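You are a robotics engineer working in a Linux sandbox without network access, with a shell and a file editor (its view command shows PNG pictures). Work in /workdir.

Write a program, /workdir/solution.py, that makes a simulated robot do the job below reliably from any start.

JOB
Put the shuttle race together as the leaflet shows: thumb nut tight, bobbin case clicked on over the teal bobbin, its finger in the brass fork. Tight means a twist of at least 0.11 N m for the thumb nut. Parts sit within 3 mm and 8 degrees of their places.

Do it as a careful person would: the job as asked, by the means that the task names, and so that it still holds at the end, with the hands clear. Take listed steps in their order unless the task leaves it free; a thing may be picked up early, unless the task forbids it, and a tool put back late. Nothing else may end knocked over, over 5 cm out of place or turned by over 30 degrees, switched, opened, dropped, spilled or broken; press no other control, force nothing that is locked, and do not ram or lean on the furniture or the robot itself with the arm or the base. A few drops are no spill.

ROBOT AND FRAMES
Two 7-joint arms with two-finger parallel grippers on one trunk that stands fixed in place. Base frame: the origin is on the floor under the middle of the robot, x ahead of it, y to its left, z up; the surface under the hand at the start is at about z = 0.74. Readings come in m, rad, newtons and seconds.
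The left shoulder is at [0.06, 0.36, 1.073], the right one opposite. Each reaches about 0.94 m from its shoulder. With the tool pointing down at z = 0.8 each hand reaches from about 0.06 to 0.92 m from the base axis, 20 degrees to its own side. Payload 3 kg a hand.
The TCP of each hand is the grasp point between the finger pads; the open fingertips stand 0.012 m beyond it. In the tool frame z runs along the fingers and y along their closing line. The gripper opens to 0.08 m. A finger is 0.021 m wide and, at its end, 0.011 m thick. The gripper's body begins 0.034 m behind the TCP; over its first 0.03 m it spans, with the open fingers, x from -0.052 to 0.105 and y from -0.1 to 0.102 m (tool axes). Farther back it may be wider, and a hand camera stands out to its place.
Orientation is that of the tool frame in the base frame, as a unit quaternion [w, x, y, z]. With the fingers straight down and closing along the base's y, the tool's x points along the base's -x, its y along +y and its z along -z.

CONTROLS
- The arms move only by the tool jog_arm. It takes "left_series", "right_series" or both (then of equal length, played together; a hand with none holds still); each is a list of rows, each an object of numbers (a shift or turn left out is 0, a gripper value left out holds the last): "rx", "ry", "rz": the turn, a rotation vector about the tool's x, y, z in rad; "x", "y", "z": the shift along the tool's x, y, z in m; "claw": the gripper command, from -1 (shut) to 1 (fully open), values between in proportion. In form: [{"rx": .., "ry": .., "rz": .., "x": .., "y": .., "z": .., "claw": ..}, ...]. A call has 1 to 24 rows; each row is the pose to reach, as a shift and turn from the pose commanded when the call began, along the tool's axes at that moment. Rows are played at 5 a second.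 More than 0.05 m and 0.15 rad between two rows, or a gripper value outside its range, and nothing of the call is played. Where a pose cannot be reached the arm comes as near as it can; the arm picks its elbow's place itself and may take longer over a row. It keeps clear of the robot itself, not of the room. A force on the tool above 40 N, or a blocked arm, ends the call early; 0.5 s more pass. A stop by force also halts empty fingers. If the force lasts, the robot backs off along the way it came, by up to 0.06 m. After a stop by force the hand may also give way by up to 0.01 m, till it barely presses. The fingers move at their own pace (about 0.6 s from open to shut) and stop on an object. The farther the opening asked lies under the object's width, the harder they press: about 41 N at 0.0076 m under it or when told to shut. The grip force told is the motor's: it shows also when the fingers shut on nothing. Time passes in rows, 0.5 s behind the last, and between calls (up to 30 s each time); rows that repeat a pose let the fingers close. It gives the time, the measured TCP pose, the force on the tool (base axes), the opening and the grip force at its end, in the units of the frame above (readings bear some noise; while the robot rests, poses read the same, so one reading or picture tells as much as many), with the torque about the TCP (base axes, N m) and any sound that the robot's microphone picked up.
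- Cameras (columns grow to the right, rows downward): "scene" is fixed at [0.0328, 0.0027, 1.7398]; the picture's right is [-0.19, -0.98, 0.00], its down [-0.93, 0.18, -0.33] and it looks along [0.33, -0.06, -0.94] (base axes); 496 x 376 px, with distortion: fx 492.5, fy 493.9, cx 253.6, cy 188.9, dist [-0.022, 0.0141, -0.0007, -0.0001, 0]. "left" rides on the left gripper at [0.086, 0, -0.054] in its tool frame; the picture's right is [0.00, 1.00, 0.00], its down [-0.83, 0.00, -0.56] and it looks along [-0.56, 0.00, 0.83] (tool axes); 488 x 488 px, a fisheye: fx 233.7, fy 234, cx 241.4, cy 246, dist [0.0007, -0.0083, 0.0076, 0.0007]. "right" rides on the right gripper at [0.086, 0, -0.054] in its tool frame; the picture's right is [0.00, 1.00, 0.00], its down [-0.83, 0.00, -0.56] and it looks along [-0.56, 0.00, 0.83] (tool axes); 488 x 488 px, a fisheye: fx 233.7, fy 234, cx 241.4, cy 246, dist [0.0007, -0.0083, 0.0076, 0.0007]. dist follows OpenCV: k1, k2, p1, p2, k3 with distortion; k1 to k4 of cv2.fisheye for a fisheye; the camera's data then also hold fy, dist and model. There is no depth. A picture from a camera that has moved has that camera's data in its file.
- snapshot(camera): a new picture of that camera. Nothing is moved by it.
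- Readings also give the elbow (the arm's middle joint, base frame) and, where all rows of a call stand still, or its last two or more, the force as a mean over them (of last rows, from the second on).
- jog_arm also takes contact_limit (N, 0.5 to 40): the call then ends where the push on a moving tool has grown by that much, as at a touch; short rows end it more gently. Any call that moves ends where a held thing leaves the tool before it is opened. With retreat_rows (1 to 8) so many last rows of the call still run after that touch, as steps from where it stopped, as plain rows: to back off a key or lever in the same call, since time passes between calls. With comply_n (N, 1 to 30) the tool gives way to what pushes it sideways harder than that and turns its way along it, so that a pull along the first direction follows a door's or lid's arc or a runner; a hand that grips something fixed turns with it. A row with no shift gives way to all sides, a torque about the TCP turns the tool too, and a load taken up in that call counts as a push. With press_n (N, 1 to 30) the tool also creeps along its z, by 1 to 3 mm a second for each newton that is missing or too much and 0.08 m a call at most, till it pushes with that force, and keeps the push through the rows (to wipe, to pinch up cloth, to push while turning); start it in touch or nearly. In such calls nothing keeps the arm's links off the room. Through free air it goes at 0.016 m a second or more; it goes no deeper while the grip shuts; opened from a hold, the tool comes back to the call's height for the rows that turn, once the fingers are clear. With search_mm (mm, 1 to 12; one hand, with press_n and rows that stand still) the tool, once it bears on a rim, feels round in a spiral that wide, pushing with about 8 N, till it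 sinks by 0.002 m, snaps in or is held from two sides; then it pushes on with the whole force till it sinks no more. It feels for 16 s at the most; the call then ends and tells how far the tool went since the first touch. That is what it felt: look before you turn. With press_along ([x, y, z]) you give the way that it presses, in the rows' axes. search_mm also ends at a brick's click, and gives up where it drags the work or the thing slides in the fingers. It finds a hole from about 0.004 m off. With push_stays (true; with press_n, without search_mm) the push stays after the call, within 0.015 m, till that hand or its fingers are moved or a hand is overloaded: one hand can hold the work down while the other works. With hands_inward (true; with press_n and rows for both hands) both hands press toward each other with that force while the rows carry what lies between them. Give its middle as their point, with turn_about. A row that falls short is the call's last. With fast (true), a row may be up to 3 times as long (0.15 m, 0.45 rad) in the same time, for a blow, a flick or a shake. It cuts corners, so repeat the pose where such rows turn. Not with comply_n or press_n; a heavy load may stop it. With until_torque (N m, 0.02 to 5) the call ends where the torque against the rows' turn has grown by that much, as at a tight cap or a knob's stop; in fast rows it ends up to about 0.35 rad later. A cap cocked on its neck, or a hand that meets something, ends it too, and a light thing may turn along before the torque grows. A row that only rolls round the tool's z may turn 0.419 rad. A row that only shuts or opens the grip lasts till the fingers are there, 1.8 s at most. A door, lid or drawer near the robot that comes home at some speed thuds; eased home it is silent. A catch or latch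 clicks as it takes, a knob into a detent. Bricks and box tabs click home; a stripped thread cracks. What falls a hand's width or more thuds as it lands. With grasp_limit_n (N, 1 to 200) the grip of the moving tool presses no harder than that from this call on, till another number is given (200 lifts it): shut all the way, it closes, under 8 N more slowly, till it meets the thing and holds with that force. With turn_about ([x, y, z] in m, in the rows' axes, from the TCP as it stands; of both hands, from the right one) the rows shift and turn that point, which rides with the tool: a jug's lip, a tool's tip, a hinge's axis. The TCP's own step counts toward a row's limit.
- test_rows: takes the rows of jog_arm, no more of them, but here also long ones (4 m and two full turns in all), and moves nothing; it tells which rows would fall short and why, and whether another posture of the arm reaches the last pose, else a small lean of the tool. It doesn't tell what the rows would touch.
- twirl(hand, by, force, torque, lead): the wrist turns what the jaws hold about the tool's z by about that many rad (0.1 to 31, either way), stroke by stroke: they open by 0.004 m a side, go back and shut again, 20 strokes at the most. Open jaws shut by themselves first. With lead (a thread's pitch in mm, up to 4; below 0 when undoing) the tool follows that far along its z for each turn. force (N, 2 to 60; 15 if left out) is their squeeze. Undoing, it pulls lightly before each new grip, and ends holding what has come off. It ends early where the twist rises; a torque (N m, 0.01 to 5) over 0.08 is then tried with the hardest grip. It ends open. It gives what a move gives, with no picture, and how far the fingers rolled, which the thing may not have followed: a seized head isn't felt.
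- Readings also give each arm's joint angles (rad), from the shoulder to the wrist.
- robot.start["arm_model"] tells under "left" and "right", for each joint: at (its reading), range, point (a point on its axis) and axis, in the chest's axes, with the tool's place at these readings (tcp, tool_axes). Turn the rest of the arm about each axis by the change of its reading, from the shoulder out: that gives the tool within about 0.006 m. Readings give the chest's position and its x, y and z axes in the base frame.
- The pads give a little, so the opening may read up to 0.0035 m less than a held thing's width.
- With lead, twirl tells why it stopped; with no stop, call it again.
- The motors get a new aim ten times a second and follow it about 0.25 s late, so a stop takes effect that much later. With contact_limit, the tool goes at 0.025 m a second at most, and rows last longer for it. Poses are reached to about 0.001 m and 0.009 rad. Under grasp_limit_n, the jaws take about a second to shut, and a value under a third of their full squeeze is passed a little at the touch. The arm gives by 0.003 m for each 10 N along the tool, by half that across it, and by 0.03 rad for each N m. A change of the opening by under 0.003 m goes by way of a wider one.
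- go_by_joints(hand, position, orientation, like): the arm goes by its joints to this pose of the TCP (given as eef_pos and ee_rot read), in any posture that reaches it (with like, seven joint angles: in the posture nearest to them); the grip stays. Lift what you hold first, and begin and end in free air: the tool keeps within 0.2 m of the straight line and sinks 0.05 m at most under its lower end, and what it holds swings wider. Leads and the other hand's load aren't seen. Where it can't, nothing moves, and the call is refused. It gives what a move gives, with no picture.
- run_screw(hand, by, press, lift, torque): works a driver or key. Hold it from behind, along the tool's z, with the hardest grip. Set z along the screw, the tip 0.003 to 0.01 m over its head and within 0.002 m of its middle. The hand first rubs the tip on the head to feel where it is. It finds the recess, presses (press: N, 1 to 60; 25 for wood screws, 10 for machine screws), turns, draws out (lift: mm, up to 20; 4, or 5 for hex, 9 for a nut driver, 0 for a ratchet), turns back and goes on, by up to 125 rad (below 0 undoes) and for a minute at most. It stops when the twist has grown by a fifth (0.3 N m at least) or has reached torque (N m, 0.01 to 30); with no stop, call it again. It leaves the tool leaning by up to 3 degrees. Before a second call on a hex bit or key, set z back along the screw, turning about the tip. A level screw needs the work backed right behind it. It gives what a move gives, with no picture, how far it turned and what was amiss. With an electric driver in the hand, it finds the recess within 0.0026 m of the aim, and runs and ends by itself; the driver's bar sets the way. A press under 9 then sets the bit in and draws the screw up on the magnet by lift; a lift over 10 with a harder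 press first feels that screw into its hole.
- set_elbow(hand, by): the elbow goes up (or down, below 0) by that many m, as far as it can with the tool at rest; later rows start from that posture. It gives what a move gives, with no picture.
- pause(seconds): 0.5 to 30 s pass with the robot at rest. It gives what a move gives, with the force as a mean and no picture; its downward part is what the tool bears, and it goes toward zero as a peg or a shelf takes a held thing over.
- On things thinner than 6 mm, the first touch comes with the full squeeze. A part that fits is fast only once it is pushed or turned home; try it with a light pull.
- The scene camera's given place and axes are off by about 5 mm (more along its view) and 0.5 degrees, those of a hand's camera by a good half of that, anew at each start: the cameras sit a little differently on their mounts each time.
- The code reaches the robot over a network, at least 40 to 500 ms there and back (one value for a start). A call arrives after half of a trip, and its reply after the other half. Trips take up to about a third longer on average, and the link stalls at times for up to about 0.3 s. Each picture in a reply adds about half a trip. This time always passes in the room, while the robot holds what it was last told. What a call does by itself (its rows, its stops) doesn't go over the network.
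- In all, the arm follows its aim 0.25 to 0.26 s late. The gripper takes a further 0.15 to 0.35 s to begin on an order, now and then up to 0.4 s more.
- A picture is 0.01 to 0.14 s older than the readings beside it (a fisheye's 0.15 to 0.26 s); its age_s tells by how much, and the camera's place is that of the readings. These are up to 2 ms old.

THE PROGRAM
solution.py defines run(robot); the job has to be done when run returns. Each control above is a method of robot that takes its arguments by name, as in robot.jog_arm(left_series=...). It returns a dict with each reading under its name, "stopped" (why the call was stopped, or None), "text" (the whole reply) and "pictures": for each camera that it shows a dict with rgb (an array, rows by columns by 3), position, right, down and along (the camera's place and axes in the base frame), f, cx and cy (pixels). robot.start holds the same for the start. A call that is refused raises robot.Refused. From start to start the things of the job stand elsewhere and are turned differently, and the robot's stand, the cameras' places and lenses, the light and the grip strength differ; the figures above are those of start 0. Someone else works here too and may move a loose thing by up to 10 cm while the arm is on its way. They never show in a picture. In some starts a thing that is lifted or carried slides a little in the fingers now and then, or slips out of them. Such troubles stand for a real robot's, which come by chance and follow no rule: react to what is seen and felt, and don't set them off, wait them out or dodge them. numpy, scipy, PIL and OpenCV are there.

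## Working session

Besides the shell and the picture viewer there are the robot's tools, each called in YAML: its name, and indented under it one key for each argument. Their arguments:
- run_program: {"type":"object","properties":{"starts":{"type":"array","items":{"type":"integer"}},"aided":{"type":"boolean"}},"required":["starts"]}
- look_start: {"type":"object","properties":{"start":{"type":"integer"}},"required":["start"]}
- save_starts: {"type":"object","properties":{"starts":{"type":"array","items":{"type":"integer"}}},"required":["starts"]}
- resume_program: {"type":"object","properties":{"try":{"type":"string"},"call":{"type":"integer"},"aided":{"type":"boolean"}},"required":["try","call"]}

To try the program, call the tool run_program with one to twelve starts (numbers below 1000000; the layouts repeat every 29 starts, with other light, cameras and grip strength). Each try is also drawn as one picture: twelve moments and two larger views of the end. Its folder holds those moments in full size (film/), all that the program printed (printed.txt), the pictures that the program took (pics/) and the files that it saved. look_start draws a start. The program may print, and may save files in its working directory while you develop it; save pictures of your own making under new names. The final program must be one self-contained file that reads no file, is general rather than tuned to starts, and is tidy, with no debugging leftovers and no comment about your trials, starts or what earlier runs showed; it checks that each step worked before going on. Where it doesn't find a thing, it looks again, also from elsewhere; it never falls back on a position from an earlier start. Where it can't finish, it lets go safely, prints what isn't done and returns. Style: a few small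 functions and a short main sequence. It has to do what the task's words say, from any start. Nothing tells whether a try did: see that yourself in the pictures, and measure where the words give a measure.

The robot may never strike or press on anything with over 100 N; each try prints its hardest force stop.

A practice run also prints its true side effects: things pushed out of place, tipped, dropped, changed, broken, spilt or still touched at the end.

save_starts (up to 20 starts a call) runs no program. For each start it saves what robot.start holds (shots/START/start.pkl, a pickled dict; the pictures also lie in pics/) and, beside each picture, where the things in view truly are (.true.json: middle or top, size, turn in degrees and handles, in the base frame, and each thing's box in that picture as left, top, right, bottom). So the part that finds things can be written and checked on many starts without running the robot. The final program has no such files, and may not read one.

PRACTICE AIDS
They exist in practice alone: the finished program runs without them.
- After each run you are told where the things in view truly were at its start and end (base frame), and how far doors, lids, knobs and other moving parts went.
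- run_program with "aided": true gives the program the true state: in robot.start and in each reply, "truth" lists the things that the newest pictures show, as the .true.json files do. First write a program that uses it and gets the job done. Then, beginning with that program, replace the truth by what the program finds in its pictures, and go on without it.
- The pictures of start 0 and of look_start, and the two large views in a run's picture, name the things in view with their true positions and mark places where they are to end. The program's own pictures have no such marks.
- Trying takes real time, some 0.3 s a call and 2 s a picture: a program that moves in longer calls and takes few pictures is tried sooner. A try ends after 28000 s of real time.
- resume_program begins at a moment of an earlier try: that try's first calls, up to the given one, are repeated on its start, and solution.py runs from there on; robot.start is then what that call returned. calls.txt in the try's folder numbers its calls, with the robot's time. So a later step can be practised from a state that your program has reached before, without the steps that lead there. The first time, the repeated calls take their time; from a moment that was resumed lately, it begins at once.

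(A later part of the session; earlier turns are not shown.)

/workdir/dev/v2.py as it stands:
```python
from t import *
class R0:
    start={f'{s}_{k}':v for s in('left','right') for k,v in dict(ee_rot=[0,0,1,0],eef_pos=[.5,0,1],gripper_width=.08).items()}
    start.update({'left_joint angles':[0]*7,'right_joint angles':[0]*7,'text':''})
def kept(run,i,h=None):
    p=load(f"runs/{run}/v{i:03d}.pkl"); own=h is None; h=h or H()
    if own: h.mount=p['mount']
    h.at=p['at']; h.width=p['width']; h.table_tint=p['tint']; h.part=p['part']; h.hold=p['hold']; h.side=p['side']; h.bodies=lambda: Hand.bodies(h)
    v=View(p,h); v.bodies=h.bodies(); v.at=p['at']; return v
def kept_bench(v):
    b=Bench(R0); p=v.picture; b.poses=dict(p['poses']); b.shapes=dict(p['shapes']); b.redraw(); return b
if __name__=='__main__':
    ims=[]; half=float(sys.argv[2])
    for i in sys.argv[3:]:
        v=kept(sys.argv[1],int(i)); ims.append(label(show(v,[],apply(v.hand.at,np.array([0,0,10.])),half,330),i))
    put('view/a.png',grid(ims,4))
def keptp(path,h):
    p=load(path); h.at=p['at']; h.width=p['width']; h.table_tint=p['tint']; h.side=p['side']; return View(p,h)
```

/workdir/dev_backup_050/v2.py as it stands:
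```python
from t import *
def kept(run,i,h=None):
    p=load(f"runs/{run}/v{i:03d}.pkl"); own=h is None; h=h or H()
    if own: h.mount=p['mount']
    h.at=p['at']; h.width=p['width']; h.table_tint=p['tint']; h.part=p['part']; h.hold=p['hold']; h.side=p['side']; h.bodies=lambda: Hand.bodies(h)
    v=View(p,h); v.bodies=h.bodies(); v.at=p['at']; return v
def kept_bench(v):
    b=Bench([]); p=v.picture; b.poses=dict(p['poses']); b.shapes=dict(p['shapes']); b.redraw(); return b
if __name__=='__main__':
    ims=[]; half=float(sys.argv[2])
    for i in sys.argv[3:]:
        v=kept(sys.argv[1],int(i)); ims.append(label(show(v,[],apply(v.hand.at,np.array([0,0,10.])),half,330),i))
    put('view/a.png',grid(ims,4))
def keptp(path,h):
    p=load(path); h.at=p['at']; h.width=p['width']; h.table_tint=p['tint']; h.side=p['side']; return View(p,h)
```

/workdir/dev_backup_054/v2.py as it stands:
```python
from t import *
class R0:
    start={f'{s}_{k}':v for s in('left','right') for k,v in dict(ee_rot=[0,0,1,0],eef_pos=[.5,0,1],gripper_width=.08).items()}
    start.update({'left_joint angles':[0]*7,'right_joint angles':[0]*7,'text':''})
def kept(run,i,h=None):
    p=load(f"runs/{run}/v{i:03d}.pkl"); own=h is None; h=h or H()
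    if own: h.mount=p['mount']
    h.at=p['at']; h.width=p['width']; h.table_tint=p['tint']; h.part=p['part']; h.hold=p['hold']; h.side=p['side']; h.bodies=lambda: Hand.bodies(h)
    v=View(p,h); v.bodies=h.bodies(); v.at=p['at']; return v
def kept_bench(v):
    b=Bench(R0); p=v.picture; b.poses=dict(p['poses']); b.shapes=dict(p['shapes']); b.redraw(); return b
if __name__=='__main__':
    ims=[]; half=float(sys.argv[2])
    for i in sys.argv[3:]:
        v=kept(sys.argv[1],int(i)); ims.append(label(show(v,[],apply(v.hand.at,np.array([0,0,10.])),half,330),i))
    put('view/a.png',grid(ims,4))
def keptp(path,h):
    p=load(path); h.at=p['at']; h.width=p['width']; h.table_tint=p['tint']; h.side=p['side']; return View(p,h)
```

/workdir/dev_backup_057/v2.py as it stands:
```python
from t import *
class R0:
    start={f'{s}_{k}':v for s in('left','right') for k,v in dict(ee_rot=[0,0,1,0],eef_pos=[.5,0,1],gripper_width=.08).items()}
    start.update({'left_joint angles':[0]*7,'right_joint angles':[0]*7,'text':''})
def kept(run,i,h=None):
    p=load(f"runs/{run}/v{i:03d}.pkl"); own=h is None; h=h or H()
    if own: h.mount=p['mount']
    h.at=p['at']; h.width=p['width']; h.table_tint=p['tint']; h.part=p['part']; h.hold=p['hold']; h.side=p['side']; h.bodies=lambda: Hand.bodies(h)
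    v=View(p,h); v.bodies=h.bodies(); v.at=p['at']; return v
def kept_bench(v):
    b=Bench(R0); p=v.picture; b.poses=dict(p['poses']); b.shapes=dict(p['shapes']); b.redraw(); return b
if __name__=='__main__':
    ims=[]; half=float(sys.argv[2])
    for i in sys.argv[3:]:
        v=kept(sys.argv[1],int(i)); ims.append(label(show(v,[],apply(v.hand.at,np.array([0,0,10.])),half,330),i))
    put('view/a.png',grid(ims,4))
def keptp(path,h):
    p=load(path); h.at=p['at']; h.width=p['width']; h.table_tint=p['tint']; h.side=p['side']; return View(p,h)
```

```bash
cd /workdir; cat dev/c1_shapes.py dev/c2_vision.py
```

```text
"""Puts the shuttle race together: hook, bobbin, ring, thumb nut, bobbin case.

Lengths are in mm and angles in degrees. A pose is a 4 x 4 matrix.
"""
from contextlib import suppress
from functools import lru_cache
from itertools import product

import cv2
import numpy as np
from numpy.linalg import inv, norm
from scipy import ndimage
from scipy.optimize import linprog
from scipy.spatial.distance import cdist
from scipy.spatial.transform import Rotation

TABLE = 740.0


# ---------------------------------------------------------------- poses

def pose(x=0, y=0, z=0, rx=0, ry=0, rz=0):
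    """The pose with this shift and rotation vector."""
    T = np.eye(4)
    T[:3, :3] = Rotation.from_rotvec([rx, ry, rz], degrees=True).as_matrix()
    T[:3, 3] = x, y, z
    return T


def numbers(T):
    """The shift and rotation vector of a pose."""
    return np.r_[T[:3, 3], Rotation.from_matrix(T[:3, :3]).as_rotvec(degrees=True)]


def apply(T, points):
    return points @ T[:3, :3].T + T[:3, 3]


def heading(T):
    return np.degrees(np.arctan2(T[1, 0], T[0, 0]))


def lean(T):
    return np.degrees(np.arccos(np.clip(T[2, 2], -1, 1)))


def apart(A, B):
    return norm((A - B)[:2, 3])


def wrap(angle):
    return (angle + 180) % 360 - 180


DOWN = pose(ry=180)


# ---------------------------------------------------------------- shapes

def box(x0, x1, y0, y1, z0, z1):
    return ('box', x0, x1, y0, y1, z0, z1)


def tube(outer, z0, z1, inner=0, arc=(0, 360), x=0, y=0):
    return ('tube', x, y, inner, outer, *np.radians(arc), z0, z1)


# Each part stands on z = 0 and is turned as in the finished race: stud towards +x, fork towards +y.
SHAPES = {
    'race': (box(-57.9, 57.9, -35.9, 35.9, 3.1, 14.9), tube(27, 14.9, 22.2), tube(27, 22.2, 27.3, 21.5),
             tube(21.5, 22.2, 27.3, 14.7, (186, 354)), box(-43, -25, -6.6, 6.6, 14.9, 27.3),
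             box(25, 43, -6.6, 6.6, 14.9, 27.3), tube(2.4, 27.3, 35, x=-37), tube(2.4, 27.3, 42, x=37)),
    'hook': (tube(13.8, 0, 1.7), tube(21, 0, 5.1, 13.05, (3, 177)), tube(14.85, 5.1, 14.7, 13.05, (18, 162)),
             tube(2.7, 1.7, 16.5)),
    'bobbin': (tube(10.25, 0, 0.6, 3), tube(9.6, 0.6, 10.8, 3), tube(10.25, 10.8, 11.4, 3)),
    'ring': (tube(26.9, 0, 4.5, 16.5), tube(6.85, 0, 4.5, 3, x=37), tube(6.85, 0, 4.5, 3, x=-37),
             box(24, 33, -4.8, 4.8, 0, 4.5), box(-33, -24, -4.8, 4.8, 0, 4.5),
             box(2.9, 6.9, 18.2, 23.9, 4.5, 12.4), box(-6.9, -2.9, 18.2, 23.9, 4.5, 12.4)),
    'nut': (tube(8.5, 0, 1.7, 2.75), tube(6.7, 1.7, 6, 2.75), tube(9.7, 6, 15.6, 2.75)),
    'case': (tube(12.3, 0, 14, 10.8), tube(12.3, 14, 16.7), box(-1.6, 1.6, 11, 23.9, 13.4, 16.4),
             box(-9.4, 9.4, -2.7, 2.7, 16.7, 18.5)),
    'tray': (box(-95, 95, -115, 115, 0, 6), box(-95, -89, -115, 115, 6, 11), box(89, 95, -115, 115, 6, 11),
             box(-89, 89, -115, -109, 6, 11), box(-89, 89, 109, 115, 6, 11), tube(22, 6, 15, x=44, y=48)),
}
# Where each part sits in the race, in the leaflet's order. The case keeps off the hook's wall.
SEATS = {'hook': pose(z=22), 'bobbin': pose(z=23.7), 'ring': pose(z=28), 'nut': pose(x=37, z=32.5),
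         'case': pose(y=-0.4, z=23.7)}
ROUND = ('bobbin', 'nut')


def seated(name):
    """A part's shape at its seat in the race."""
    x, _, z = SEATS[name][:3, 3]
    return tuple((kind, a + x, b + x * (kind == 'box'), *size, z0 + z, z1 + z)
                 for kind, a, b, *size, z0, z1 in SHAPES[name])


def inside(shape, points):
    x, y, z = np.moveaxis(points, -1, 0)
    hit = np.zeros(x.shape, bool)
    for kind, *size, z0, z1 in shape:
        if kind == 'box':
            here = (x > size[0]) & (x < size[1]) & (y > size[2]) & (y < size[3])
        else:
            cx, cy, inner, outer, a0, a1 = size
            r = np.hypot(x - cx, y - cy)
            here = (r >= inner) & (r < outer)
            if a1 - a0 < 6:
                here &= (np.arctan2(y - cy, x - cx) - a0) % (2 * np.pi) < a1 - a0
        hit |= here & (z >= z0) & (z < z1)
    return hit


@lru_cache(None)
def lattice(shape, step=1.5):
    """Points that fill a shape."""
    low, high = creases(shape)[:, :3].min(0) + 0.2, creases(shape)[:, :3].max(0)
    points = np.mgrid[tuple(slice(a, b, step) for a, b in zip(low, high))].reshape(3, -1).T
    return points[inside(shape, points)]


def lying(name, tip, spin=0, centred=True):
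    """The pose of a part that is turned about its axis, tipped over by so much, and rests on z = 0."""
    T = pose(rx=tip) @ pose(rz=spin)
    points = apply(T, creases(SHAPES[name])[:, :3])
    return pose(*-points.mean(0)[:2] * centred, -points[:, 2].min()) @ T


def dotted(lines):
    """Points about 1 mm apart on polylines, as rows of position and tangent."""
    rows = [np.zeros((0, 6))]
    for line in lines:
        for a, b in zip(np.array(line, float), np.array(line[1:], float)):
            n = max(1, round(norm(b - a)))
            along = (np.arange(n)[:, None] + 0.5) / n
            rows.append(np.c_[a + (b - a) * along, np.tile((b - a) / norm(b - a), (n, 1))])
    return np.vstack(rows)


def filled_around(shape, edge):
    """How many of twelve points round each edge point lie in the shape."""
    u = np.cross(edge[:, 3:], [0, 0, 1])
    u[norm(u, axis=1) < 0.5] = 1, 0, 0
    v = np.cross(edge[:, 3:], u)
    return sum(inside(shape, edge[:, :3] + 0.25 * (np.cos(a) * u + np.sin(a) * v))
               for a in np.radians(np.arange(15, 360, 30)))


@lru_cache(None)
def creases(shape):
    lines = []
    for kind, *size, z0, z1 in shape:
        if kind == 'box':
            corners = [(size[i], size[j]) for i, j in ((0, 2), (1, 2), (1, 3), (0, 3))]
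            outlines = [corners + corners[:1]]
        else:
            cx, cy, inner, outer, a0, a1 = size
            outlines = [[(cx + r * np.cos(a), cy + r * np.sin(a)) for a in np.linspace(a0, a1, int(r * (a1 - a0)) + 6)]
                        for r in (inner, outer) if r]
            corners = [arc[end] for end in (0, -1) for arc in outlines] if a1 - a0 < 6 else []
            outlines += [corners[:2], corners[2:]]
        lines += [[(*p, z) for p in outline] for outline in outlines for z in (z0, z1)]
        lines += [[(*p, z0), (*p, z1)] for p in corners]
    edge = dotted(lines)
    return edge[np.isin(filled_around(shape, edge), (2, 3, 4, 8, 9, 10))]


def contours(shape, eye):
    """The lines along which the round sides turn away from the eye."""
    lines = []
    for _, cx, cy, _, outer, a0, a1, z0, z1 in (solid for solid in shape if solid[0] == 'tube'):
        far = np.hypot(eye[0] - cx, eye[1] - cy)
        for side in (-1, 1) if far > outer + 15 else ():
            a = np.arctan2(eye[1] - cy, eye[0] - cx) + side * np.arccos(outer / far)
            if (a - a0) % (2 * np.pi) < a1 - a0:
                lines.append([(cx + outer * np.cos(a), cy + outer * np.sin(a), z) for z in (z0, z1)])
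    edge = dotted(lines)
    return edge[filled_around(shape, edge) < 8]


def visible_edges(shape, T, eye, others=()):
    """The edges of a shape at pose T that are hidden neither by itself nor by the other (shape, pose) pairs."""
    eye = apply(inv(T), eye)
    edge = np.vstack([creases(shape), contours(shape, eye)])
    sight = eye - edge[:, :3]
    sight /= norm(sight, axis=1)[:, None]
    rays = edge[:, None, :3] + sight[:, None] * np.r_[0.3:6:0.5, 6:45:1.2][:, None] + [0, 0, 0.01]
    hidden = inside(shape, rays).any(1)
    for other, where in others:
        hidden |= inside(other, apply(inv(where) @ T, rays[:, 1:])).any(1)
    return edge[~hidden]


# ---------------------------------------------------------------- pictures

FINGERS_ROW = 292    # the hand's own fingers fill its picture from this row on
# How much greener and redder than the table each thing is, and the tolerance.
STEEL, BRASS, GLINT, TEAL = (-1.9, -0.15, 0.9), (6.6, 8.4, 4), (3.8, 3.2, 1.4), (11, -7, 5)
TINTS = {'table': [(0, 0, 1)], 'tray': [(-0.5, 2.5, 2.1)], 'race': [STEEL], 'hook': [STEEL], 'bobbin': [STEEL, TEAL],
         'ring': [(-2.8, -3.7, 2)], 'nut': [BRASS, GLINT], 'case': [STEEL]}


def sample(image, pixels):
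    return cv2.remap(image, pixels.astype(np.float32), None, cv2.INTER_CUBIC)


def disc(radius):
    return cv2.getStructuringElement(cv2.MORPH_ELLIPSE, (2 * radius + 1,) * 2)


def outline(points, size, margin):
    """Weights that give the mean over the area of these points less the mean over a band round it."""
    area = np.zeros(size, np.float32)
    area[tuple(np.clip(np.round(points), 0, np.array(size) - 1).astype(int).T)] = 1
    area = cv2.morphologyEx(area, cv2.MORPH_CLOSE, disc(1))
    band = cv2.dilate(area, disc(2 * margin)) - cv2.dilate(area, disc(margin // 2))
    return area / area.sum() - band / band.sum()


class View:
    """A hand camera's picture. Its hand's mount corrects the camera's given place."""

    def __init__(self, picture, hand):
        self.picture, self.hand = picture, hand
        self.given = np.eye(4)
        self.given[:3] = np.c_[picture['right'], picture['down'], picture['along'], apply(hand.at, CAMERA)]
        bright, red, blue = cv2.split(cv2.cvtColor(picture['rgb'].astype(np.float32), cv2.COLOR_RGB2YCrCb))
        self.light = cv2.merge([cv2.GaussianBlur(channel, (0, 0), blur) * gain / np.median(bright)
                                for channel, blur, gain in ((bright, 0.5, 1), (red, 0.8, 4), (blue, 0.8, 4))])
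        red, green, blue = cv2.split(np.log(cv2.GaussianBlur(picture['rgb'].astype(np.float32), (0, 0), 1) + 3))
        self.tint = cv2.merge([(green - (red + blue) / 2) / 0.05, (red - blue) / 0.16])
        self.fresh = np.ones(bright.shape, np.float32)

    @property
    def eye(self):
        return (self.given @ self.hand.mount)[:3, 3]

    def pixels(self, points, change=np.eye(4)):
        x, y, z = np.moveaxis(apply(inv(self.given @ self.hand.mount @ change), points), -1, 0)
        r, lens = np.hypot(x, y) + 1e-9, self.picture
        angle = np.arctan2(r, z)
        scale = angle * np.polyval([*lens['dist'][3::-1], 1], angle ** 2) / r
        return np.stack([lens['f'] * x * scale + lens['cx'], lens['fy'] * y * scale + lens['cy']], -1)

    def shows(self, pixels, lowest=400):
        middle = (np.array(self.light.shape[1::-1]) - 1) / 2
        return (norm(pixels - middle, axis=-1) < middle.min() - 8) & (pixels[..., 1] < lowest)

    def sharpness(self, points):
        """How well the picture shows these points of a level surface."""
        sight = points - self.eye
        return 9e4 * (sight[..., 2] / (sight ** 2).sum(-1)) ** 2 * self.shows(self.pixels(points), FINGERS_ROW)

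    def ignore(self, shape, T, others):
        """Leaves the edges of a known thing out of all later searches in this picture."""
        for pixel in self.pixels(apply(T, visible_edges(shape, T, self.eye, others)[:, :3])):
            cv2.circle(self.fresh, np.round(pixel).astype(int).tolist(), 1, 0, -1)

    @lru_cache(16)
    def coloured(self, name):
        """Where the picture has a colour of this thing."""
        return np.any([norm(self.tint - self.hand.table_tint - tint, axis=-1) < tolerance
                       for *tint, tolerance in TINTS[name]], 0).astype(np.float32)

    def contrast(self, name, T):
        """How much more of a part's colour there is within its outline at this pose than round it (-1 to 1)."""
        pixels = self.pixels(apply(T, lattice(SHAPES[name], 0.7)))
        return (outline(pixels[:, ::-1], self.fresh.shape, 3) * self.coloured(name)).sum()

    def nearest_edge(self, pixels, normals, reach):
        """How far along each normal the nearest edge of the picture lies, and how distinct it is (0 to 1)."""
        t = np.arange(-reach - 1, reach + 1.01, 0.25)
        line = pixels[:, None] + t[:, None] * normals[:, None]
        half = 0.5 * normals[:, None, ::-1] * [1, -1]
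        profile = (sample(self.light, line + half) + sample(self.light, line - half)) / 2
        slope, t = norm(profile[:, 4:] - profile[:, :-4], axis=-1), t[3:-3]
        before, here, after = slope[:, :-2], slope[:, 1:-1], slope[:, 2:]
        peaks = (here > before) & (here >= after)
        best = np.arange(len(pixels)), (peaks * here / (here + 0.15) * np.exp(-(t / reach) ** 2)).argmax(1)
        between = (before - after)[best] / np.minimum((before - 2 * here + after)[best], -1e-6)
        return t[best[1]] + np.clip(between, -1, 1) / 8, peaks[best] / (1 + (0.05 / (here[best] + 1e-6)) ** 2)


def edge_equations(view, edge, T, reach, with_mount):
    """Per edge point: its change with the six numbers of the pose (and the mount), its error and its weight."""
    points = apply(T, edge[:, :3])
    pixels = view.pixels(points)
    tangent = view.pixels(apply(T, edge[:, :3] + edge[:, 3:])) - pixels
    length = norm(tangent, axis=1) + 1e-9
    normals = tangent[:, ::-1] * [1, -1] / length[:, None]
    error, weight = view.nearest_edge(pixels, normals, reach)
    nudges = [pose(*nudge) for nudge in np.eye(6) * 0.01]
    moved = [view.pixels(apply(T @ nudge, edge[:, :3])) for nudge in nudges]
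    moved += [view.pixels(points, nudge) if with_mount else pixels for nudge in nudges]
    share = view.shows(pixels) * sample(view.fresh, pixels[None])[0].clip(0, 1) * length / length.max()
    return ((np.array(moved) - pixels) * normals).sum(-1).T / 0.01, error, weight * share, share


def fit(views, shape, T, give, others=(), reaches=(7, 6, 5, 4, 3, 2, 1.5, 1.5), with_mount=False, least=20):
    """Draws a shape's edges onto those of the pictures, from pose T on, which may give by so much in each of its
    six numbers. Returns the pose, and the share of the edge points (of so many at least) that the pictures bear out."""
    stiffness = 1 / np.r_[give, 3, 3, 3, 0.5, 0.5, 0.5] ** 2
    first, hand = T, views[0].hand
    for step, reach in enumerate(reaches):
        if step % 4 == 0:
            edges = [visible_edges(shape, T, view.eye, others) for view in views]
        rows = [edge_equations(view, edge, T, reach, with_mount) for view, edge in zip(views, edges) if len(edge)]
        if not rows:
            return T, 0
        change, error, weight, share = (np.concatenate(column) for column in zip(*rows))
        support = (weight * np.exp(-(error / 0.7) ** 2)).sum() / max(share.sum(), least)
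        weight = weight / (1 + (error / (0.3 * reach)) ** 2)
        so_far = np.r_[numbers(inv(first) @ T), numbers(hand.mount) * with_mount]
        delta = np.linalg.solve(change.T @ (change * weight[:, None]) + np.diag(stiffness),
                                change.T @ (weight * error) - stiffness * so_far)
        T = T @ pose(*delta[:6])
        hand.mount = hand.mount @ pose(*delta[6:])
    return T, support


def best_fit(views, shape, starts, give, others=()):
    return max((fit(views, shape, T, give, others) for T in starts), key=lambda result: result[1])
```

```bash
cd /workdir; cat dev/c3_search.py dev/c4_hand.py; cat dev/build.py
```

```text
# ---------------------------------------------------------------- finding things

def level_grid(middle, half, cell):
    x, y = np.meshgrid(*(m + np.arange(-h, h + 0.1, cell) for m, h in zip(middle, half)), indexing='ij')
    return np.stack([x, y, 0 * x + TABLE], -1)


def template(shape, rest, cell):
    """The level edges of a shape lying in this way, seen from above: places, directions and heights."""
    edge = visible_edges(shape, rest, np.array([0, 0, 400]))
    points, tangents = apply(rest, edge[:, :3]), edge[:, 3:] @ rest[:3, :3].T
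    level = np.flatnonzero(abs(tangents[:, 2]) < 0.6)
    level = level[::max(round(cell), len(level) // 90)]
    return points[level] @ [1, 1j, 0], np.angle(tangents[level] @ [1, 1j, 0]), 2 * np.round(points[level, 2] / 2)


def edge_maps(view, points, mask):
    """How distinct the picture's edges within a mask are on a grid of points, for each of eight directions."""
    pixels = view.pixels(points)
    dx, dy = np.gradient(cv2.GaussianBlur(sample(view.light, pixels), (0, 0), 0.7), axis=(0, 1))
    edges = ((dy - 1j * dx) ** 2).sum(-1)
    edges *= sample(mask, pixels) * view.shows(pixels, FINGERS_ROW) / (abs(edges) + 0.03 ** 2)
    return [(edges * np.exp(-1j * np.pi * k / 4)).real.astype(np.float32) for k in range(8)]


def sightings(view, bench, name, rests=(np.eye(4),), near=None):
    """The places at which a picture may show a thing, as (score, pose), the best first."""
    shape, far = bench.shapes[name], view.eye[2] - TABLE
    size = norm(creases(shape)[:, :2], axis=1).max() + 5
    cell = far / 125 * max(1, size / 30) ** 0.5
    middle, half = (view.eye + 0.35 * far * view.given[:3, 2], 0.75 * far) if near is None else (near[:3, 3], 35)
    grid, rim = level_grid(middle[:2], [half + size] * 2, cell), int(size / cell) + 1
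    grid[..., 2] += bench.ground[bench.cells(grid)] * (name in SEATS)
    mask = cv2.dilate(cv2.morphologyEx(view.coloured(name), cv2.MORPH_OPEN, np.ones((2, 2))), disc(3))
    mask = np.maximum(mask, 0.4) * view.fresh
    maps = lru_cache(None)(lambda z: edge_maps(view, grid + [0, 0, z], mask))
    spots, found = grid[rim:-rim, rim:-rim], []
    for rest in rests:
        places, directions, heights = template(shape, rest, cell)
        count = 1 if name in ROUND and lean(rest) == 0 else int(4 * abs(places).max() / cell)
        scores, body = np.zeros((count, *spots.shape[:2]), np.float32), apply(rest, lattice(shape))
        colour = sample(view.coloured(name), view.pixels(grid + [0, 0, np.percentile(body[:, 2], 70)]))
        for score, turn in zip(scores, np.arange(count) * 2 * np.pi / count):
            cells = np.round(places * np.exp(1j * turn) / cell) + rim * (1 + 1j)
            for at, k, z in zip(cells, np.round((directions + turn) * 8 / np.pi).astype(int) % 8, heights):
                score += maps(z)[k][int(at.real):, int(at.imag):][:len(score), :len(score)] / len(places)
            if name in SEATS:
                weights = outline(apply(pose(rz=np.degrees(turn)), body)[:, :2] / cell + rim + 4, (2 * rim + 9,) * 2, 2)
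                score += 0.4 * cv2.filter2D(colour, -1, weights)[rim:-rim, rim:-rim]
        scores *= bench.open[bench.cells(spots)]
        peaks = scores == ndimage.maximum_filter(scores, (count // 8 + 1, *[int(14 / cell)] * 2), mode='wrap')
        found += [(scores[k, i, j], pose(*spots[i, j], rz=360 * k / count) @ rest)
                  for k, i, j in np.argwhere(peaks & (scores > max(0.2, 0.6 * scores.max())))]
    return sorted(found, key=lambda sighting: -sighting[0])


def spots_seen(views, bench, name, taken=(), rests=(np.eye(4),)):
    """The sightings of a thing in pictures from afar, one for each place, the best first."""
    found = [(score * min(1, view.sharpness(T[:3, 3]) / 0.3), T)
             for view in views for score, T in sightings(view, bench, name, rests)]
    spots = []
    for score, T in sorted(found, key=lambda sighting: -sighting[0]):
        if all(apart(T, other) > 18 for other in [*taken, *(spot for _, spot in spots)]):
            spots.append((score, T))
    return spots[:8]


class Bench:
    """The hands, what stands on the table, and maps of its height in cells of 1 mm."""

    CORNER, SIZE = np.array([200, -700]), (804, 1304)

    def __init__(self, robot):
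        self.shapes, self.poses, self.sounds, self.to_fit = dict(SHAPES), {}, [], list(SEATS)
        self.hands = [Hand(robot, side, self.sounds) for side in ('left', 'right')]
        self.tall, self.open = np.zeros(self.SIZE, np.float32), np.ones(self.SIZE, np.float32)
        self.redraw()

    def cells(self, points):
        index = np.clip(np.round(points[..., :2] - self.CORNER), 0, np.array(self.SIZE) - 1).astype(int)
        return index[..., 0], index[..., 1]

    def read(self, heights, points):
        return TABLE + heights[self.cells(points)]

    def heights(self, names):
        heights = np.zeros(self.SIZE, np.float32)
        for name in set(names) & set(self.poses):
            points = apply(self.poses[name], lattice(self.shapes[name]))
            np.maximum.at(heights, self.cells(points), points[:, 2] + 0.5 - TABLE)
        return cv2.morphologyEx(heights, cv2.MORPH_CLOSE, np.ones((3, 3)))

    def redraw(self):
        """solid: tray and race. ground: the same without rims and pins. near, wide: everything, with margins."""
        self.solid, things = self.heights(('tray', 'race')), self.heights(self.poses)
        self.ground = cv2.morphologyEx(self.solid, cv2.MORPH_OPEN, np.ones((17, 17)))
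        self.near = np.maximum(self.tall, sum(cv2.dilate(things, disc(margin)) for margin in (1, 2, 4)) / 3)
        self.wide = np.maximum(self.tall, cv2.dilate(things, np.ones((45, 45))))

    def build_in(self, name):
        """From now on the part counts as a piece of the race."""
        del self.poses[name]
        self.to_fit.remove(name)
        self.shapes['race'] += seated(name)
        self.redraw()

    def depth(self, points, wide=False):
        """How deep these points would be in something."""
        return self.read(self.wide if wide else self.near, points) - points[:, 2]

    def headroom(self, points):
        """How far these points must rise to pass over everything, also over a part that is not on the map."""
        return max(self.depth(points, wide=True).max() + 11, TABLE + 21 - points[:, 2].min())

    def overlap(self, points, wide=False):
        return np.maximum(self.depth(points, wide), 0).sum()

    def map_tall_things(self, views):
        """Any large patch that hides the table is taken to rise steeply from its front edge on.
        tall: that height. open: where a part may lie. room: how far the table is bare all round."""
        grid = level_grid((600, -50), (400, 650), 4)
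        weights = [view.sharpness(grid) for view in views]
        votes = sum(weight * sample(view.coloured('table'), view.pixels(grid)) for view, weight in zip(views, weights))
        bare = ndimage.binary_opening(votes > sum(weights) / 2, disc(3))
        bare |= self.read(cv2.dilate(self.heights(['tray']), np.ones((31, 31))), grid) > TABLE
        labels, _ = ndimage.label(bare)
        bare = labels == np.bincount(labels[bare]).argmax()
        hidden = ndimage.binary_opening(~bare & (bare.cumsum(0) + ~bare.any(0) > 0), np.ones((11, 11)))
        labels, _ = ndimage.label(hidden)
        hidden &= np.bincount(labels.ravel())[labels] > 1200
        rows = np.arange(len(grid))[:, None]
        tall = np.minimum(1.7 * 4 * (rows - np.maximum.accumulate(rows * ~hidden)), 270)
        on_table = np.roll(bare.cumsum(0) > 0, -11, 0) & (tall < 60)
        self.tall, self.open, self.room = (np.kron(cells, np.ones((4, 4))).astype(np.float32) for cells in (
            cv2.dilate(tall, np.ones((7, 11))), on_table, 4 * ndimage.distance_transform_edt(bare)))
        self.redraw()

    def take_stock(self, views, race):
        """Where the loose parts seem to lie, no two in one place."""
        on_race = [race @ pose(x, y) for x in range(-50, 51, 20) for y in range(-30, 31, 20)]
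        self.spots = {name: spots_seen(views, self, name, on_race)[:4] for name in SEATS}
        choices = [spots + [(0, None)] for spots in self.spots.values()]

        def merit(choice):
            places = [T for _, T in choice if T is not None]
            return sum(score for score, _ in choice) - sum(apart(A, B) < 18 for A, B in product(places, places) if A is not B)

        for name, (_, T) in zip(SEATS, max(product(*choices), key=merit)):
            if T is not None:
                self.poses[name] = T
        self.redraw()

    def resting(self, name, T):
        """The pose in which a part would come to rest on the tray or the race if let down from this one."""
        points = apply(T, creases(SHAPES[name])[:, :3])
        middle = apply(T, lattice(SHAPES[name]).mean(0))
        rise = np.c_[np.ones(len(points)), points[:, :2] - middle[:2]]
        z, a, b = linprog([1, 0, 0], -rise, points[:, 2] - self.read(self.solid, points),
                          bounds=[(None, None), (-0.4, 0.4), (-0.4, 0.4)]).x
        return pose(*middle + [0, 0, z], np.degrees(b), -np.degrees(a)) @ pose(*-middle) @ T


def learn_table_tint(views):
    grid = level_grid((520, 0), (70, 450), 6)
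    views[0].hand.table_tint = np.median(np.vstack(
        [sample(view.tint, view.pixels(grid))[view.sharpness(grid) > 0.03] for view in views]), 0)


# ---------------------------------------------------------------- hands

class Trouble(Exception):
    """A step did not work."""


TIP = 12                             # the fingertips stand this far beyond the TCP
CAMERA = np.array([86.0, 0, -54])    # in the tool frame
BODY = np.array([(x, y, z) for x, z in ((-52, -80), (-52, -44), (-30, -34), (0, -34), (35, -34))
                 for y in np.linspace(-102, 102, 13)]
                + [(x, y, z) for x, z in ((60, -34), (85, -44), (106, -56), (-60, -160), (-100, -260), (100, -260))
                   for y in (-25, 0, 25)])


def hull(opening):
    """Points on the outside of fingers, hand and wrist, in the tool frame."""
    tips = [(x, side * (opening / 2 + y), z) for x in (-10, -5, 0, 5, 10) for side in (-1, 1)
            for y, z in ((0, TIP), (4, TIP), (8, TIP), (12, TIP), (18, -6))]
    return np.vstack([BODY, tips])


def fingers(opening):
    return tuple(box(-9, 9, y, y + 14.5, -34, TIP) for y in (opening / 2, -opening / 2 - 14.5))


class Hand:
    """An arm, the pose it was last told (aim), the pose it has (at), and the part it holds at pose hold."""

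    def __init__(self, robot, side, sounds):
        self.robot, self.side, self.sign = robot, side, 1 if side == 'left' else -1
        self.shoulder, self.home = np.array([60, 360 * self.sign]), pose(420, 360 * self.sign, 1380) @ DOWN
        self.mount, self.part, self.hold, self.sounds, self.misses = np.eye(4), None, None, sounds, []
        self.read(robot.start)
        self.aim = self.at

    def read(self, reply):
        w, x, y, z = reply[self.side + '_ee_rot']
        self.at = pose(*1000 * np.array(reply[self.side + '_eef_pos']),
                       *Rotation.from_quat([x, y, z, w]).as_rotvec(degrees=True))
        self.width = 1000 * reply[self.side + '_gripper_width']
        self.swivel, _, self.twist = np.abs(reply[self.side + '_joint angles'][2:5])
        self.stopped = reply.get('stopped') or ''
        self.sounds += [reply['heard']] if reply.get('heard') else []
        CLOCK[:] = reply.get('time_s', 0), reply  # DEV
        if reply.get('heard'): log('  heard', reply['heard'])  # DEV
        if 'out of reach' in reply['text']: log('  SHORT', self.side, self.at[:3, 3], self.roll(self.at), np.array(reply[self.side + '_joint angles']), reply['text'].split('as the arm can')[1][:120].split('\n')[0])  # DEV

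    @property
    def parked(self):
        return apart(self.aim, self.home) < 20

    def rest(self):
        """Waits till the arm stands still."""
        for _ in range(5):
            before = self.at
            self.read(self.robot.pause(seconds=0.5))
            if norm((self.at - before)[:3, 3]) < 0.3:
                break

    def look(self):
        """A picture at rest. The aim is drawn towards the measured pose, so that the two do not drift apart."""
        self.rest()
        drift = numbers(inv(self.aim) @ self.at)
        self.aim = self.aim @ pose(*drift * np.where(abs(drift) > 2, 0.8, 0.35))
        view = View(self.robot.snapshot(camera=self.side)['pictures'][self.side], self)
        keep(view, aim=self.aim)  # DEV
        return view

    def bodies(self):
        """What the hand itself hides from its camera."""
        return [(fingers(self.width), self.at)] + ([(SHAPES[self.part], self.at @ self.hold)] if self.part else [])

    def jog(self, goals, opening=None, **options):
        """One call through these poses. Tells whether it got to the last."""
        rows = []
        for goal in goals:
            step = numbers(inv(self.aim) @ goal)
            rows.append(dict(zip(('x', 'y', 'z', 'rx', 'ry', 'rz'), [*step[:3] / 1000, *np.radians(step[3:])])))
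            if opening is not None:
                rows[-1]['claw'] = min(opening, 80) / 40 - 1
        try:
            self.read(self.robot.jog_arm(**{self.side + '_series': rows}, **options))
        except self.robot.Refused as refusal:
            raise Trouble(refusal)
        if not self.stopped and norm(numbers(inv(goals[-1]) @ self.at)) > 10:
            self.rest()
        arrived = not self.stopped and norm(numbers(inv(goals[-1]) @ self.at)) < 10
        way = (goals[-1] - self.aim)[:3, 3]
        on_line = pose(*way * (way @ (self.at - goals[-1])[:3, 3]) / max(way @ way, 1e-6)) @ goals[-1]
        straight = 'on the row' in self.stopped and norm(numbers(inv(on_line) @ self.at)) < 5
        self.aim = goals[-1] if arrived else on_line if straight else self.at
        if not arrived and not straight and 'torque grew' not in self.stopped: log('  jog', self.stopped[:110], numbers(inv(goals[-1]) @ self.at), options, 'at', numbers(self.at @ DOWN), CLOCK[1][self.side + '_wrist_force'])  # DEV
        return arrived

    def follow(self, path, opening=None, **options):
        return all(self.jog(path[first:first + 24], opening, **options) for first in range(0, len(path), 24))

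    def move(self, goal, opening=None, step=30, **options):
        """Straight to a pose nearby."""
        change = numbers(inv(self.aim) @ goal)
        count = int(max(norm(change[:3]) / step, norm(change[3:]) / 7)) + 1
        return self.follow([self.aim @ pose(*change * (i + 1) / count) for i in range(count)], opening, **options)

    def grip(self, opening, **options):
        if not self.jog([self.aim] * 3, opening, **options):
            self.jog([self.aim] * 3, opening, **options)

    def bearing(self, T):
        """The tool's heading at this place with the wrist in the middle of its range."""
        return np.degrees(np.arctan2(*(T[:2, 3] - self.shoulder)[::-1])) - 45 * self.sign

    def roll(self, T):
        """How far the wrist is turned at this pose from the middle of its range."""
        return wrap(np.degrees(np.arctan2(-T[0, 1], T[1, 1])) - self.bearing(T))

    def above(self, spot, height, roll):
        """The pose with the fingers straight down at this height over the table, and the wrist at this roll."""
        return pose(*spot[:2, 3], TABLE + height, rz=self.bearing(spot) + roll) @ DOWN

    def stretch(self, points):
        """By how much these points are too near or too far for easy work."""
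        return np.maximum(abs(norm(points[..., :2] - self.shoulder, axis=-1) - 540) - 190, 0)

    def strain(self, T):
        """The cost of a pose near the ends of the arm's reach or the wrist's roll, or with the fingers tilted outward."""
        stretch, roll, out = self.stretch(apply(T, np.array([0, 0, -250]))), abs(self.roll(T)), T[:2, 3] - self.shoulder
        excess = np.maximum([stretch - 15, roll - 130, T[:2, 2] @ out / norm(out) - 0.15], 0)
        return excess ** 2 @ [1 / 120, 1 / 10, 150] + roll / 200

    def in_reach(self, T):
        out = T[:2, 3] - self.shoulder
        return pose(*out * (np.clip(norm(out), 305, 770) / norm(out) - 1)) @ T

    def unwind(self):
        """Rises and goes home in the posture of the start."""
        self.move(pose(z=TABLE + 400 - self.aim[2, 3]) @ self.aim)
        with suppress(self.robot.Refused):
            self.read(self.robot.go_by_joints(hand=self.side, position=list(self.home[:3, 3] / 1000), orientation=[0, 0, 1, 0],
                                              like=list(self.robot.start[self.side + '_joint angles'])))
        log('  unwind', self.side, numbers(self.at), np.array(CLOCK[1][self.side + '_joint angles']), CLOCK[1]['text'][:150].split('time_s')[0])  # DEV
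        self.aim = self.at

    def travel(self, goal, bench, opening=None):
        """Parks the other hand. Then up, across and down; a part is carried low and with a light touch."""
        for other in bench.hands:
            if other is not self and not other.parked and goal is not self.home:
                other.travel(other.home, bench)
        if (self.swivel > 1.3 or self.twist > 1.5) and not self.part:
            self.unwind()
        start, shift, path = self.aim, (goal - self.aim)[:3, 3], []
        turn = self.roll(goal) + self.bearing(goal) - self.roll(start) - self.bearing(start)
        tilt = numbers(inv(pose(rz=turn) @ start) @ goal)[3:]
        for part in np.linspace(0, 1, int(max(norm(shift) / (20 if self.part else 36), (abs(turn) + norm(tilt)) / 8)) + 2):
            T = pose(rz=turn * part) @ start @ pose(0, 0, 0, *tilt * part)
            T[:3, 3] = start[:3, 3] + shift * part
            path.append(self.in_reach(T))
        body = np.vstack([hull(self.width), hull(opening or self.width)]
                         + ([apply(self.hold, creases(SHAPES[self.part])[::8, :3])] if self.part else []))
        clear = [T[2, 3] + bench.headroom(apply(T, body)) for T in path]
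        if self.part:
            levels = ndimage.maximum_filter1d(clear, 3)
        else:
            levels = [max(T[2, 3], *clear, min(max(start[2, 3], goal[2, 3]), TABLE + 120)) for T in path]
        path = [start, *(pose(z=level - T[2, 3]) @ T for T, level in zip(path, levels)), goal]
        rows = [A + (B - A) * part for A, B in zip(path, path[1:])
                for part in np.linspace(0, 1, int(norm((B - A)[:3, 3]) / 45) + 2)[1:]]
        if not self.follow(rows, opening, **{'contact_limit': 8} if self.part else {}):
            raise Trouble(self.stopped or 'the hand did not get where it was sent')
        if self.swivel > 0.4:
            before = self.at, np.array(CLOCK[1][self.side + '_joint angles']), CLOCK[0]  # DEV
            self.read(self.robot.set_elbow(hand=self.side, by=0.3))
            log('  elbow', before[1], np.array(CLOCK[1][self.side + '_joint angles']), (self.at - before[0])[:3, 3], CLOCK[0] - before[2], CLOCK[1]['text'][:150].split('time_s')[0].replace('\n', ' '))  # DEV


def hand_for(bench, spot):
    """The hand that reaches this spot, if possible the race as well, and is at work already."""
    return min(bench.hands, key=lambda hand: 3 * hand.stretch(spot[:3, 3]) + hand.stretch(bench.poses['race'][:3, 3])
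               + 5 * hand.parked)
import sys,glob
parts=sorted(glob.glob('dev/c[0-9]_*.py')); mode=sys.argv[1]
if mode.startswith('exp'): parts=[p for p in parts if int(p[5]) in (1,2,4)]+['dev/dbg.py',f'dev/{mode}.py']
elif mode=='dev': parts+=['dev/dbg.py']+[f'dev/{m}.py' for m in sys.argv[2:]]
s=''.join(open(p).read() for p in parts)
if mode=='final': s=''.join(l for l in s.splitlines(True) if not l.rstrip().endswith('# DEV'))
compile(s,'solution.py','exec'); open('solution.py','w').write(s); print(len(s.splitlines()),'lines')
```

```bash
cd /workdir; cat dev/u5.py; grep -n "inspect\|located\|Looking\|look#\|view" runs/060_start70/log.txt | head -40
```

```text
from v2 import *
run,i,name=sys.argv[1:4]; v=kept(run,int(i)); b=kept_bench(v); b.poses.pop(name,None); follow_up(v,b)
c=np.array(v.picture['truth'][NAME[name]]['centre'])*1000
im=v.picture['rgb'].copy(); im=cv2.resize(im,None,fx=2,fy=2,interpolation=cv2.INTER_CUBIC)
for k,(s,T) in enumerate(spots_seen([v],b,name,[],[np.eye(4)]+[lying(name,90)]*(name in ROUND))):
    p=(v.pixels(T[:3,3])*2).astype(int); cv2.circle(im,tuple(p.tolist()),22,(255,0,0),1); cv2.putText(im,f'{k} {s:.2f}',tuple((p+[22,0]).tolist()),0,.5,(255,0,0)); print(k,s,(T[:3,3]-c).round(),lean(T))
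print('true px',v.pixels(c)*2,'sharp',v.sharpness(c))
put('view/a.png',im[:700])
17:[18 c71 164s] inspect right hook [(0.81, 0)] [ 0.1 -0.1 -0.   1.9  0.   0. ]
18:[18 c71 164s] located hook [ 0.1 -0.1 -0.   2.3  0.   0. ]
25:[23 c96 230s] inspect left hook [(0.25, 0), (0.28, 123), (0.37, 123), (0.42, 123), (0.43, 123)] [ -3.6   8.6  27.5  -2.1 123.3 128. ]
28:[25 c103 256s] inspect left hook [(0.17, 0), (0.42, 128), (0.54, 128), (0.54, 128), (0.54, 128)] [  3.3  12.3  28.1  -1.8 128.2 128. ]
29:[25 c103 256s] located hook [  3.3  12.3  28.1  -1.8 128.2 128. ]
40:[29 c127 322s] inspect left hook [(0.85, 0)] [-0.3  0.2  0.   1.5  0.   0. ]
41:[29 c127 322s] located hook [-0.3  0.2  0.   1.9  0.   0. ]
63:[36 c166 394s] inspect left hook [(0.61, 0), (0.61, 0), (0.61, 0), (0.61, 0), (0.61, 0)] [-0.2  0.4 -0.   0.1  0.   0. ]
64:[36 c166 394s] located hook [-0.2  0.4 -0.   0.6  0.   0. ]
70:[38 c175 426s] inspect left bobbin [(0.8, 0)] [-0.1 -0.5  0.  -0.   0.   0. ]
71:[38 c175 426s] located bobbin [-0.1 -0.5  0.  -0.   0.   0. ]
80:[43 c200 473s] inspect left bobbin [(0.34, 6), (0.6, 90), (0.6, 90), (0.61, 90), (0.61, 90)] [-2.5  5.1  8.1  0.  90.1 90. ]
84:[45 c208 491s] inspect left bobbin [(0.57, 91), (0.57, 91), (0.58, 91), (0.58, 91), (0.58, 89)] [ 2.4 -5.5  8.1 -0.  88.8 90. ]
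85:[45 c208 491s] located bobbin [ 2.4 -5.5  8.1 -0.  88.8 90. ]
96:[49 c231 545s] inspect left bobbin [(0.79, 0)] [ 0.3 -0.6  0.   0.   0.   0. ]
97:[49 c231 545s] located bobbin [ 0.3 -0.6  0.   0.   0.   0. ]
114:[55 c263 604s] inspect left bobbin [(0.67, 0)] [-0.1  0.  -0.3  0.   0.   0. ]
115:[55 c263 604s] located bobbin [-0.1  0.  -0.3  0.   0.   0. ]
122:[57 c271 618s] inspect left ring [(0.95, 0)] [-0.6  0.5  0.   0.6  0.   0. ]
123:[57 c271 618s] located ring [-0.6  0.5  0.   0.6  0.   0. ]
132:[62 c295 675s] inspect left ring [(0.87, 22)] [ 1.4 -1.3 19.6 -0.1 22.1 22. ]
133:[62 c295 675s] located ring [ 1.4 -1.3 19.6 -0.  22.1 22. ]
150:[67 c323 730s] inspect left ring [(0.97, 0)] [-0.3  0.2  0.  -0.2  0.   0. ]
151:[67 c323 730s] located ring [-0.3  0.2  0.  -0.2  0.   0. ]
156:[69 c329 744s] inspect left nut [(0.77, 0)] [-0.3  0.  -0.   0.   0.   0. ]
157:[69 c329 744s] located nut [-0.3  0.  -0.   0.   0.   0. ]
167:[74 c354 802s] inspect left nut [(0.01, 81), (0.3, 59), (0.31, 66), (0.31, 47), (0.31, 47)] [113.1 -31.1  27.9   0.   46.7 180. ]
168:[77 c364 824s] inspect left nut [(0.22, 0), (0.32, 81), (0.39, 77), (0.39, 77), (0.39, 77)] [-14.7  47.2  12.5   0.   77.3 180. ]
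169:[79 c371 841s] inspect left nut [(0.19, 0), (0.41, 93), (0.47, 94), (0.47, 94), (0.47, 94)] [-36.3  15.8  12.3  -0.   94.  180. ]
170:[81 c378 864s] inspect left nut [(0.35, 0), (0.41, 91), (0.41, 91), (0.41, 91), (0.41, 91)] [323.3 191.9  10.6  -0.   90.6 180. ]
173:[83 c387 892s] inspect left nut [(0.38, 82), (0.38, 84), (0.46, 83), (0.46, 83), (0.46, 83)] [324.  193.3   8.5  -0.   83.1 180. ]
175:[85 c394 915s] inspect left nut [(0.02, 0), (0.05, 91), (0.05, 91), (0.11, 97), (0.11, 97)] [ -19.3 -332.3   12.    -0.    97.1  180. ]
176:[87 c402 942s] inspect right nut [(0.22, 0), (0.27, 78), (0.27, 78), (0.33, 53), (0.33, 53)] [ -42.3 -618.4    5.2   -0.    53.2  180. ]
179:[89 c413 977s] inspect left nut [(0.34, 0), (0.42, 85), (0.42, 86), (0.42, 86), (0.42, 86)] [323.7 192.7   7.8  -0.   85.7 180. ]
180:[91 c421 1004s] inspect left nut [(0.38, 0), (0.38, 0), (0.44, 99), (0.46, 96), (0.46, 96)] [323.5 191.1  11.7  -0.   96.3 180. ]
181:[93 c429 1031s] inspect left nut [(0.39, 89), (0.4, 88), (0.44, 85), (0.44, 85), (0.44, 85)] [323.6 192.8   8.4  -0.   85.1 180. ]
184:[95 c435 1049s] inspect left nut [(0.19, 0), (0.19, 0), (0.19, 0), (0.19, 0), (0.19, 0)] [165.1  25.3  32.5   0.    0.  180. ]
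190:[105 c472 1136s] inspect left nut [(0.79, 179)] [  0.1   0.   15.7  -0.  179.4 180. ]
191:[105 c472 1136s] located nut [  0.1   0.   15.7  -0.  179.4 180. ]
192:[107 c479 1145s] inspect left nut [(0.77, 179)] [  0.2   0.5  15.9  -0.  178.5 180. ]
```

```bash
cd /workdir; cat dev/dbg.py; cat dev/u2.py
```

```text
import pickle, os, time  # DEV
np.set_printoptions(precision=2, suppress=True, linewidth=200, legacy='1.25')  # DEV
KEPT = []; CLOCK = [0, None]; TRUTH = {}; CALLS = [0]; LINES = []  # DEV
NAME = dict(race='shuttle race', hook='shuttle hook', ring='race ring', case='bobbin case', nut='thumb nut', bobbin='teal bobbin', tray='shuttle parts tray')  # DEV
def log(*a): LINES.append(' '.join(map(str, [f'[{len(KEPT)} c{CALLS[0]} {CLOCK[0]:.0f}s]', *[round(float(v), 2) if isinstance(v, (float, np.floating)) else v for v in a]])))  # DEV
def report(): open('log.txt', 'w').write('\n'.join(LINES) + '\n')  # DEV
_print = print  # DEV
def print(*a): log('PRINT', *a); report(); _print(*a)  # DEV
def keep(view, **more):  # DEV
    h = view.hand; b = BENCH[0] if BENCH else None  # DEV
    pickle.dump(dict(view.picture, side=h.side, mount=h.mount, at=h.at, width=h.width, part=h.part, hold=h.hold, tint=getattr(h, 'table_tint', None), truth=dict(TRUTH), call=CALLS[0], joints=CLOCK[1][h.side + '_joint angles'], poses=dict(b.poses), shapes=dict(b.shapes), **more), open(f'v{len(KEPT) + 1:03d}.pkl', 'wb')); KEPT.append(1); report()  # DEV
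BENCH = []; _init = Bench.__init__  # DEV
def _spy_init(self, hands): _init(self, hands); BENCH[:] = [self]  # DEV
Bench.__init__ = _spy_init  # DEV
def true_pose(k):  # DEV
    t = TRUTH[NAME[k]]; c = np.array(t['centre']) * 1000  # DEV
    return pose(c[0], c[1], t['foot_top_z'][0] * 1000, rz=t['yaw'] + (90 if k == 'tray' else 0)) @ pose(y=-dict(hook=3.75, case=5.8).get(k, 0))  # DEV
def err(k, T):  # DEV
    if T is None or NAME[k] not in TRUTH: return np.zeros(0) if T is None else np.r_[T[:3, 3], heading(T), lean(T)].round(1)  # DEV
    R = true_pose(k); return np.r_[(T - R)[:3, 3], wrap(heading(T) - heading(R)) * (k not in ROUND), lean(T), TRUTH[NAME[k]]['tilt']].round(1)  # DEV
def tell(k): return ('true', numbers(inv(true_pose('race')) @ true_pose(k))[[0, 1, 2, 5]].round(1), TRUTH[NAME[k]]['tilt']) if NAME[k] in TRUTH else ''  # DEV
class Spy:  # DEV
    def __init__(s, robot): s.r = robot; s.start = robot.start; s.Refused = robot.Refused; TRUTH.update({t['name']: t for t in robot.start.get('truth') or []})  # DEV
    def __getattr__(s, n):  # DEV
        def f(**k):  # DEV
            r = getattr(s.r, n)(**k); CALLS[0] += 1; TRUTH.update({t['name']: t for t in r.get('truth') or []}); return r  # DEV
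        return f  # DEV
# short digest of a batch
import glob,re,sys,numpy as np
for f in sorted(sum([glob.glob(f'runs/{p}_*/log.txt') for p in sys.argv[1:]],[])):
    L=open(f).read().splitlines(); e=[l for l in L if '] end ' in l]
    n=lambda k:sum(k in l for l in L)
    ins=''.join(f"{p[0]}{sum('] insert' in l and ' '+p+' ' in l for l in L)}" for p in ('hook','bobbin','ring','nut','case'))
    gr=''.join(f"{p[0]}{sum('] gripped '+p in l for l in L)}" for p in ('hook','bobbin','ring','nut','case'))
    r=''
    if e:
        b=[np.array(eval('['+x+']')) for x in re.findall(r'array\(\[([^\[\]]*)\]',e[-1])]
        S=[(0,0,22),(0,0,24),(0,0,28),(37,0,33),(0,0,24)]
        r=f"off {max(np.linalg.norm(v[:3]-s) for v,s in zip(b,S)):.1f} turn {b[0][3]:.0f},{b[2][3]:.0f},{b[4][3]:.0f}"
    print(f[5:-8].ljust(13),L[-1].split(']')[0][1:].ljust(16),'grips',gr,'ins',ins,'insp',n('] inspect'),'up',n('] turn up'),'unw',n('unwind'),'strokes',n('] stroke'),'last',n('last turn'),'snap',n('heard snap'),'other sounds',n('heard')-n('heard snap'),r,'|',*[l.split('PRINT ')[1].replace('Looking again: ','')[:32]+';' for l in L if 'PRINT' in l and 'together' not in l])
```

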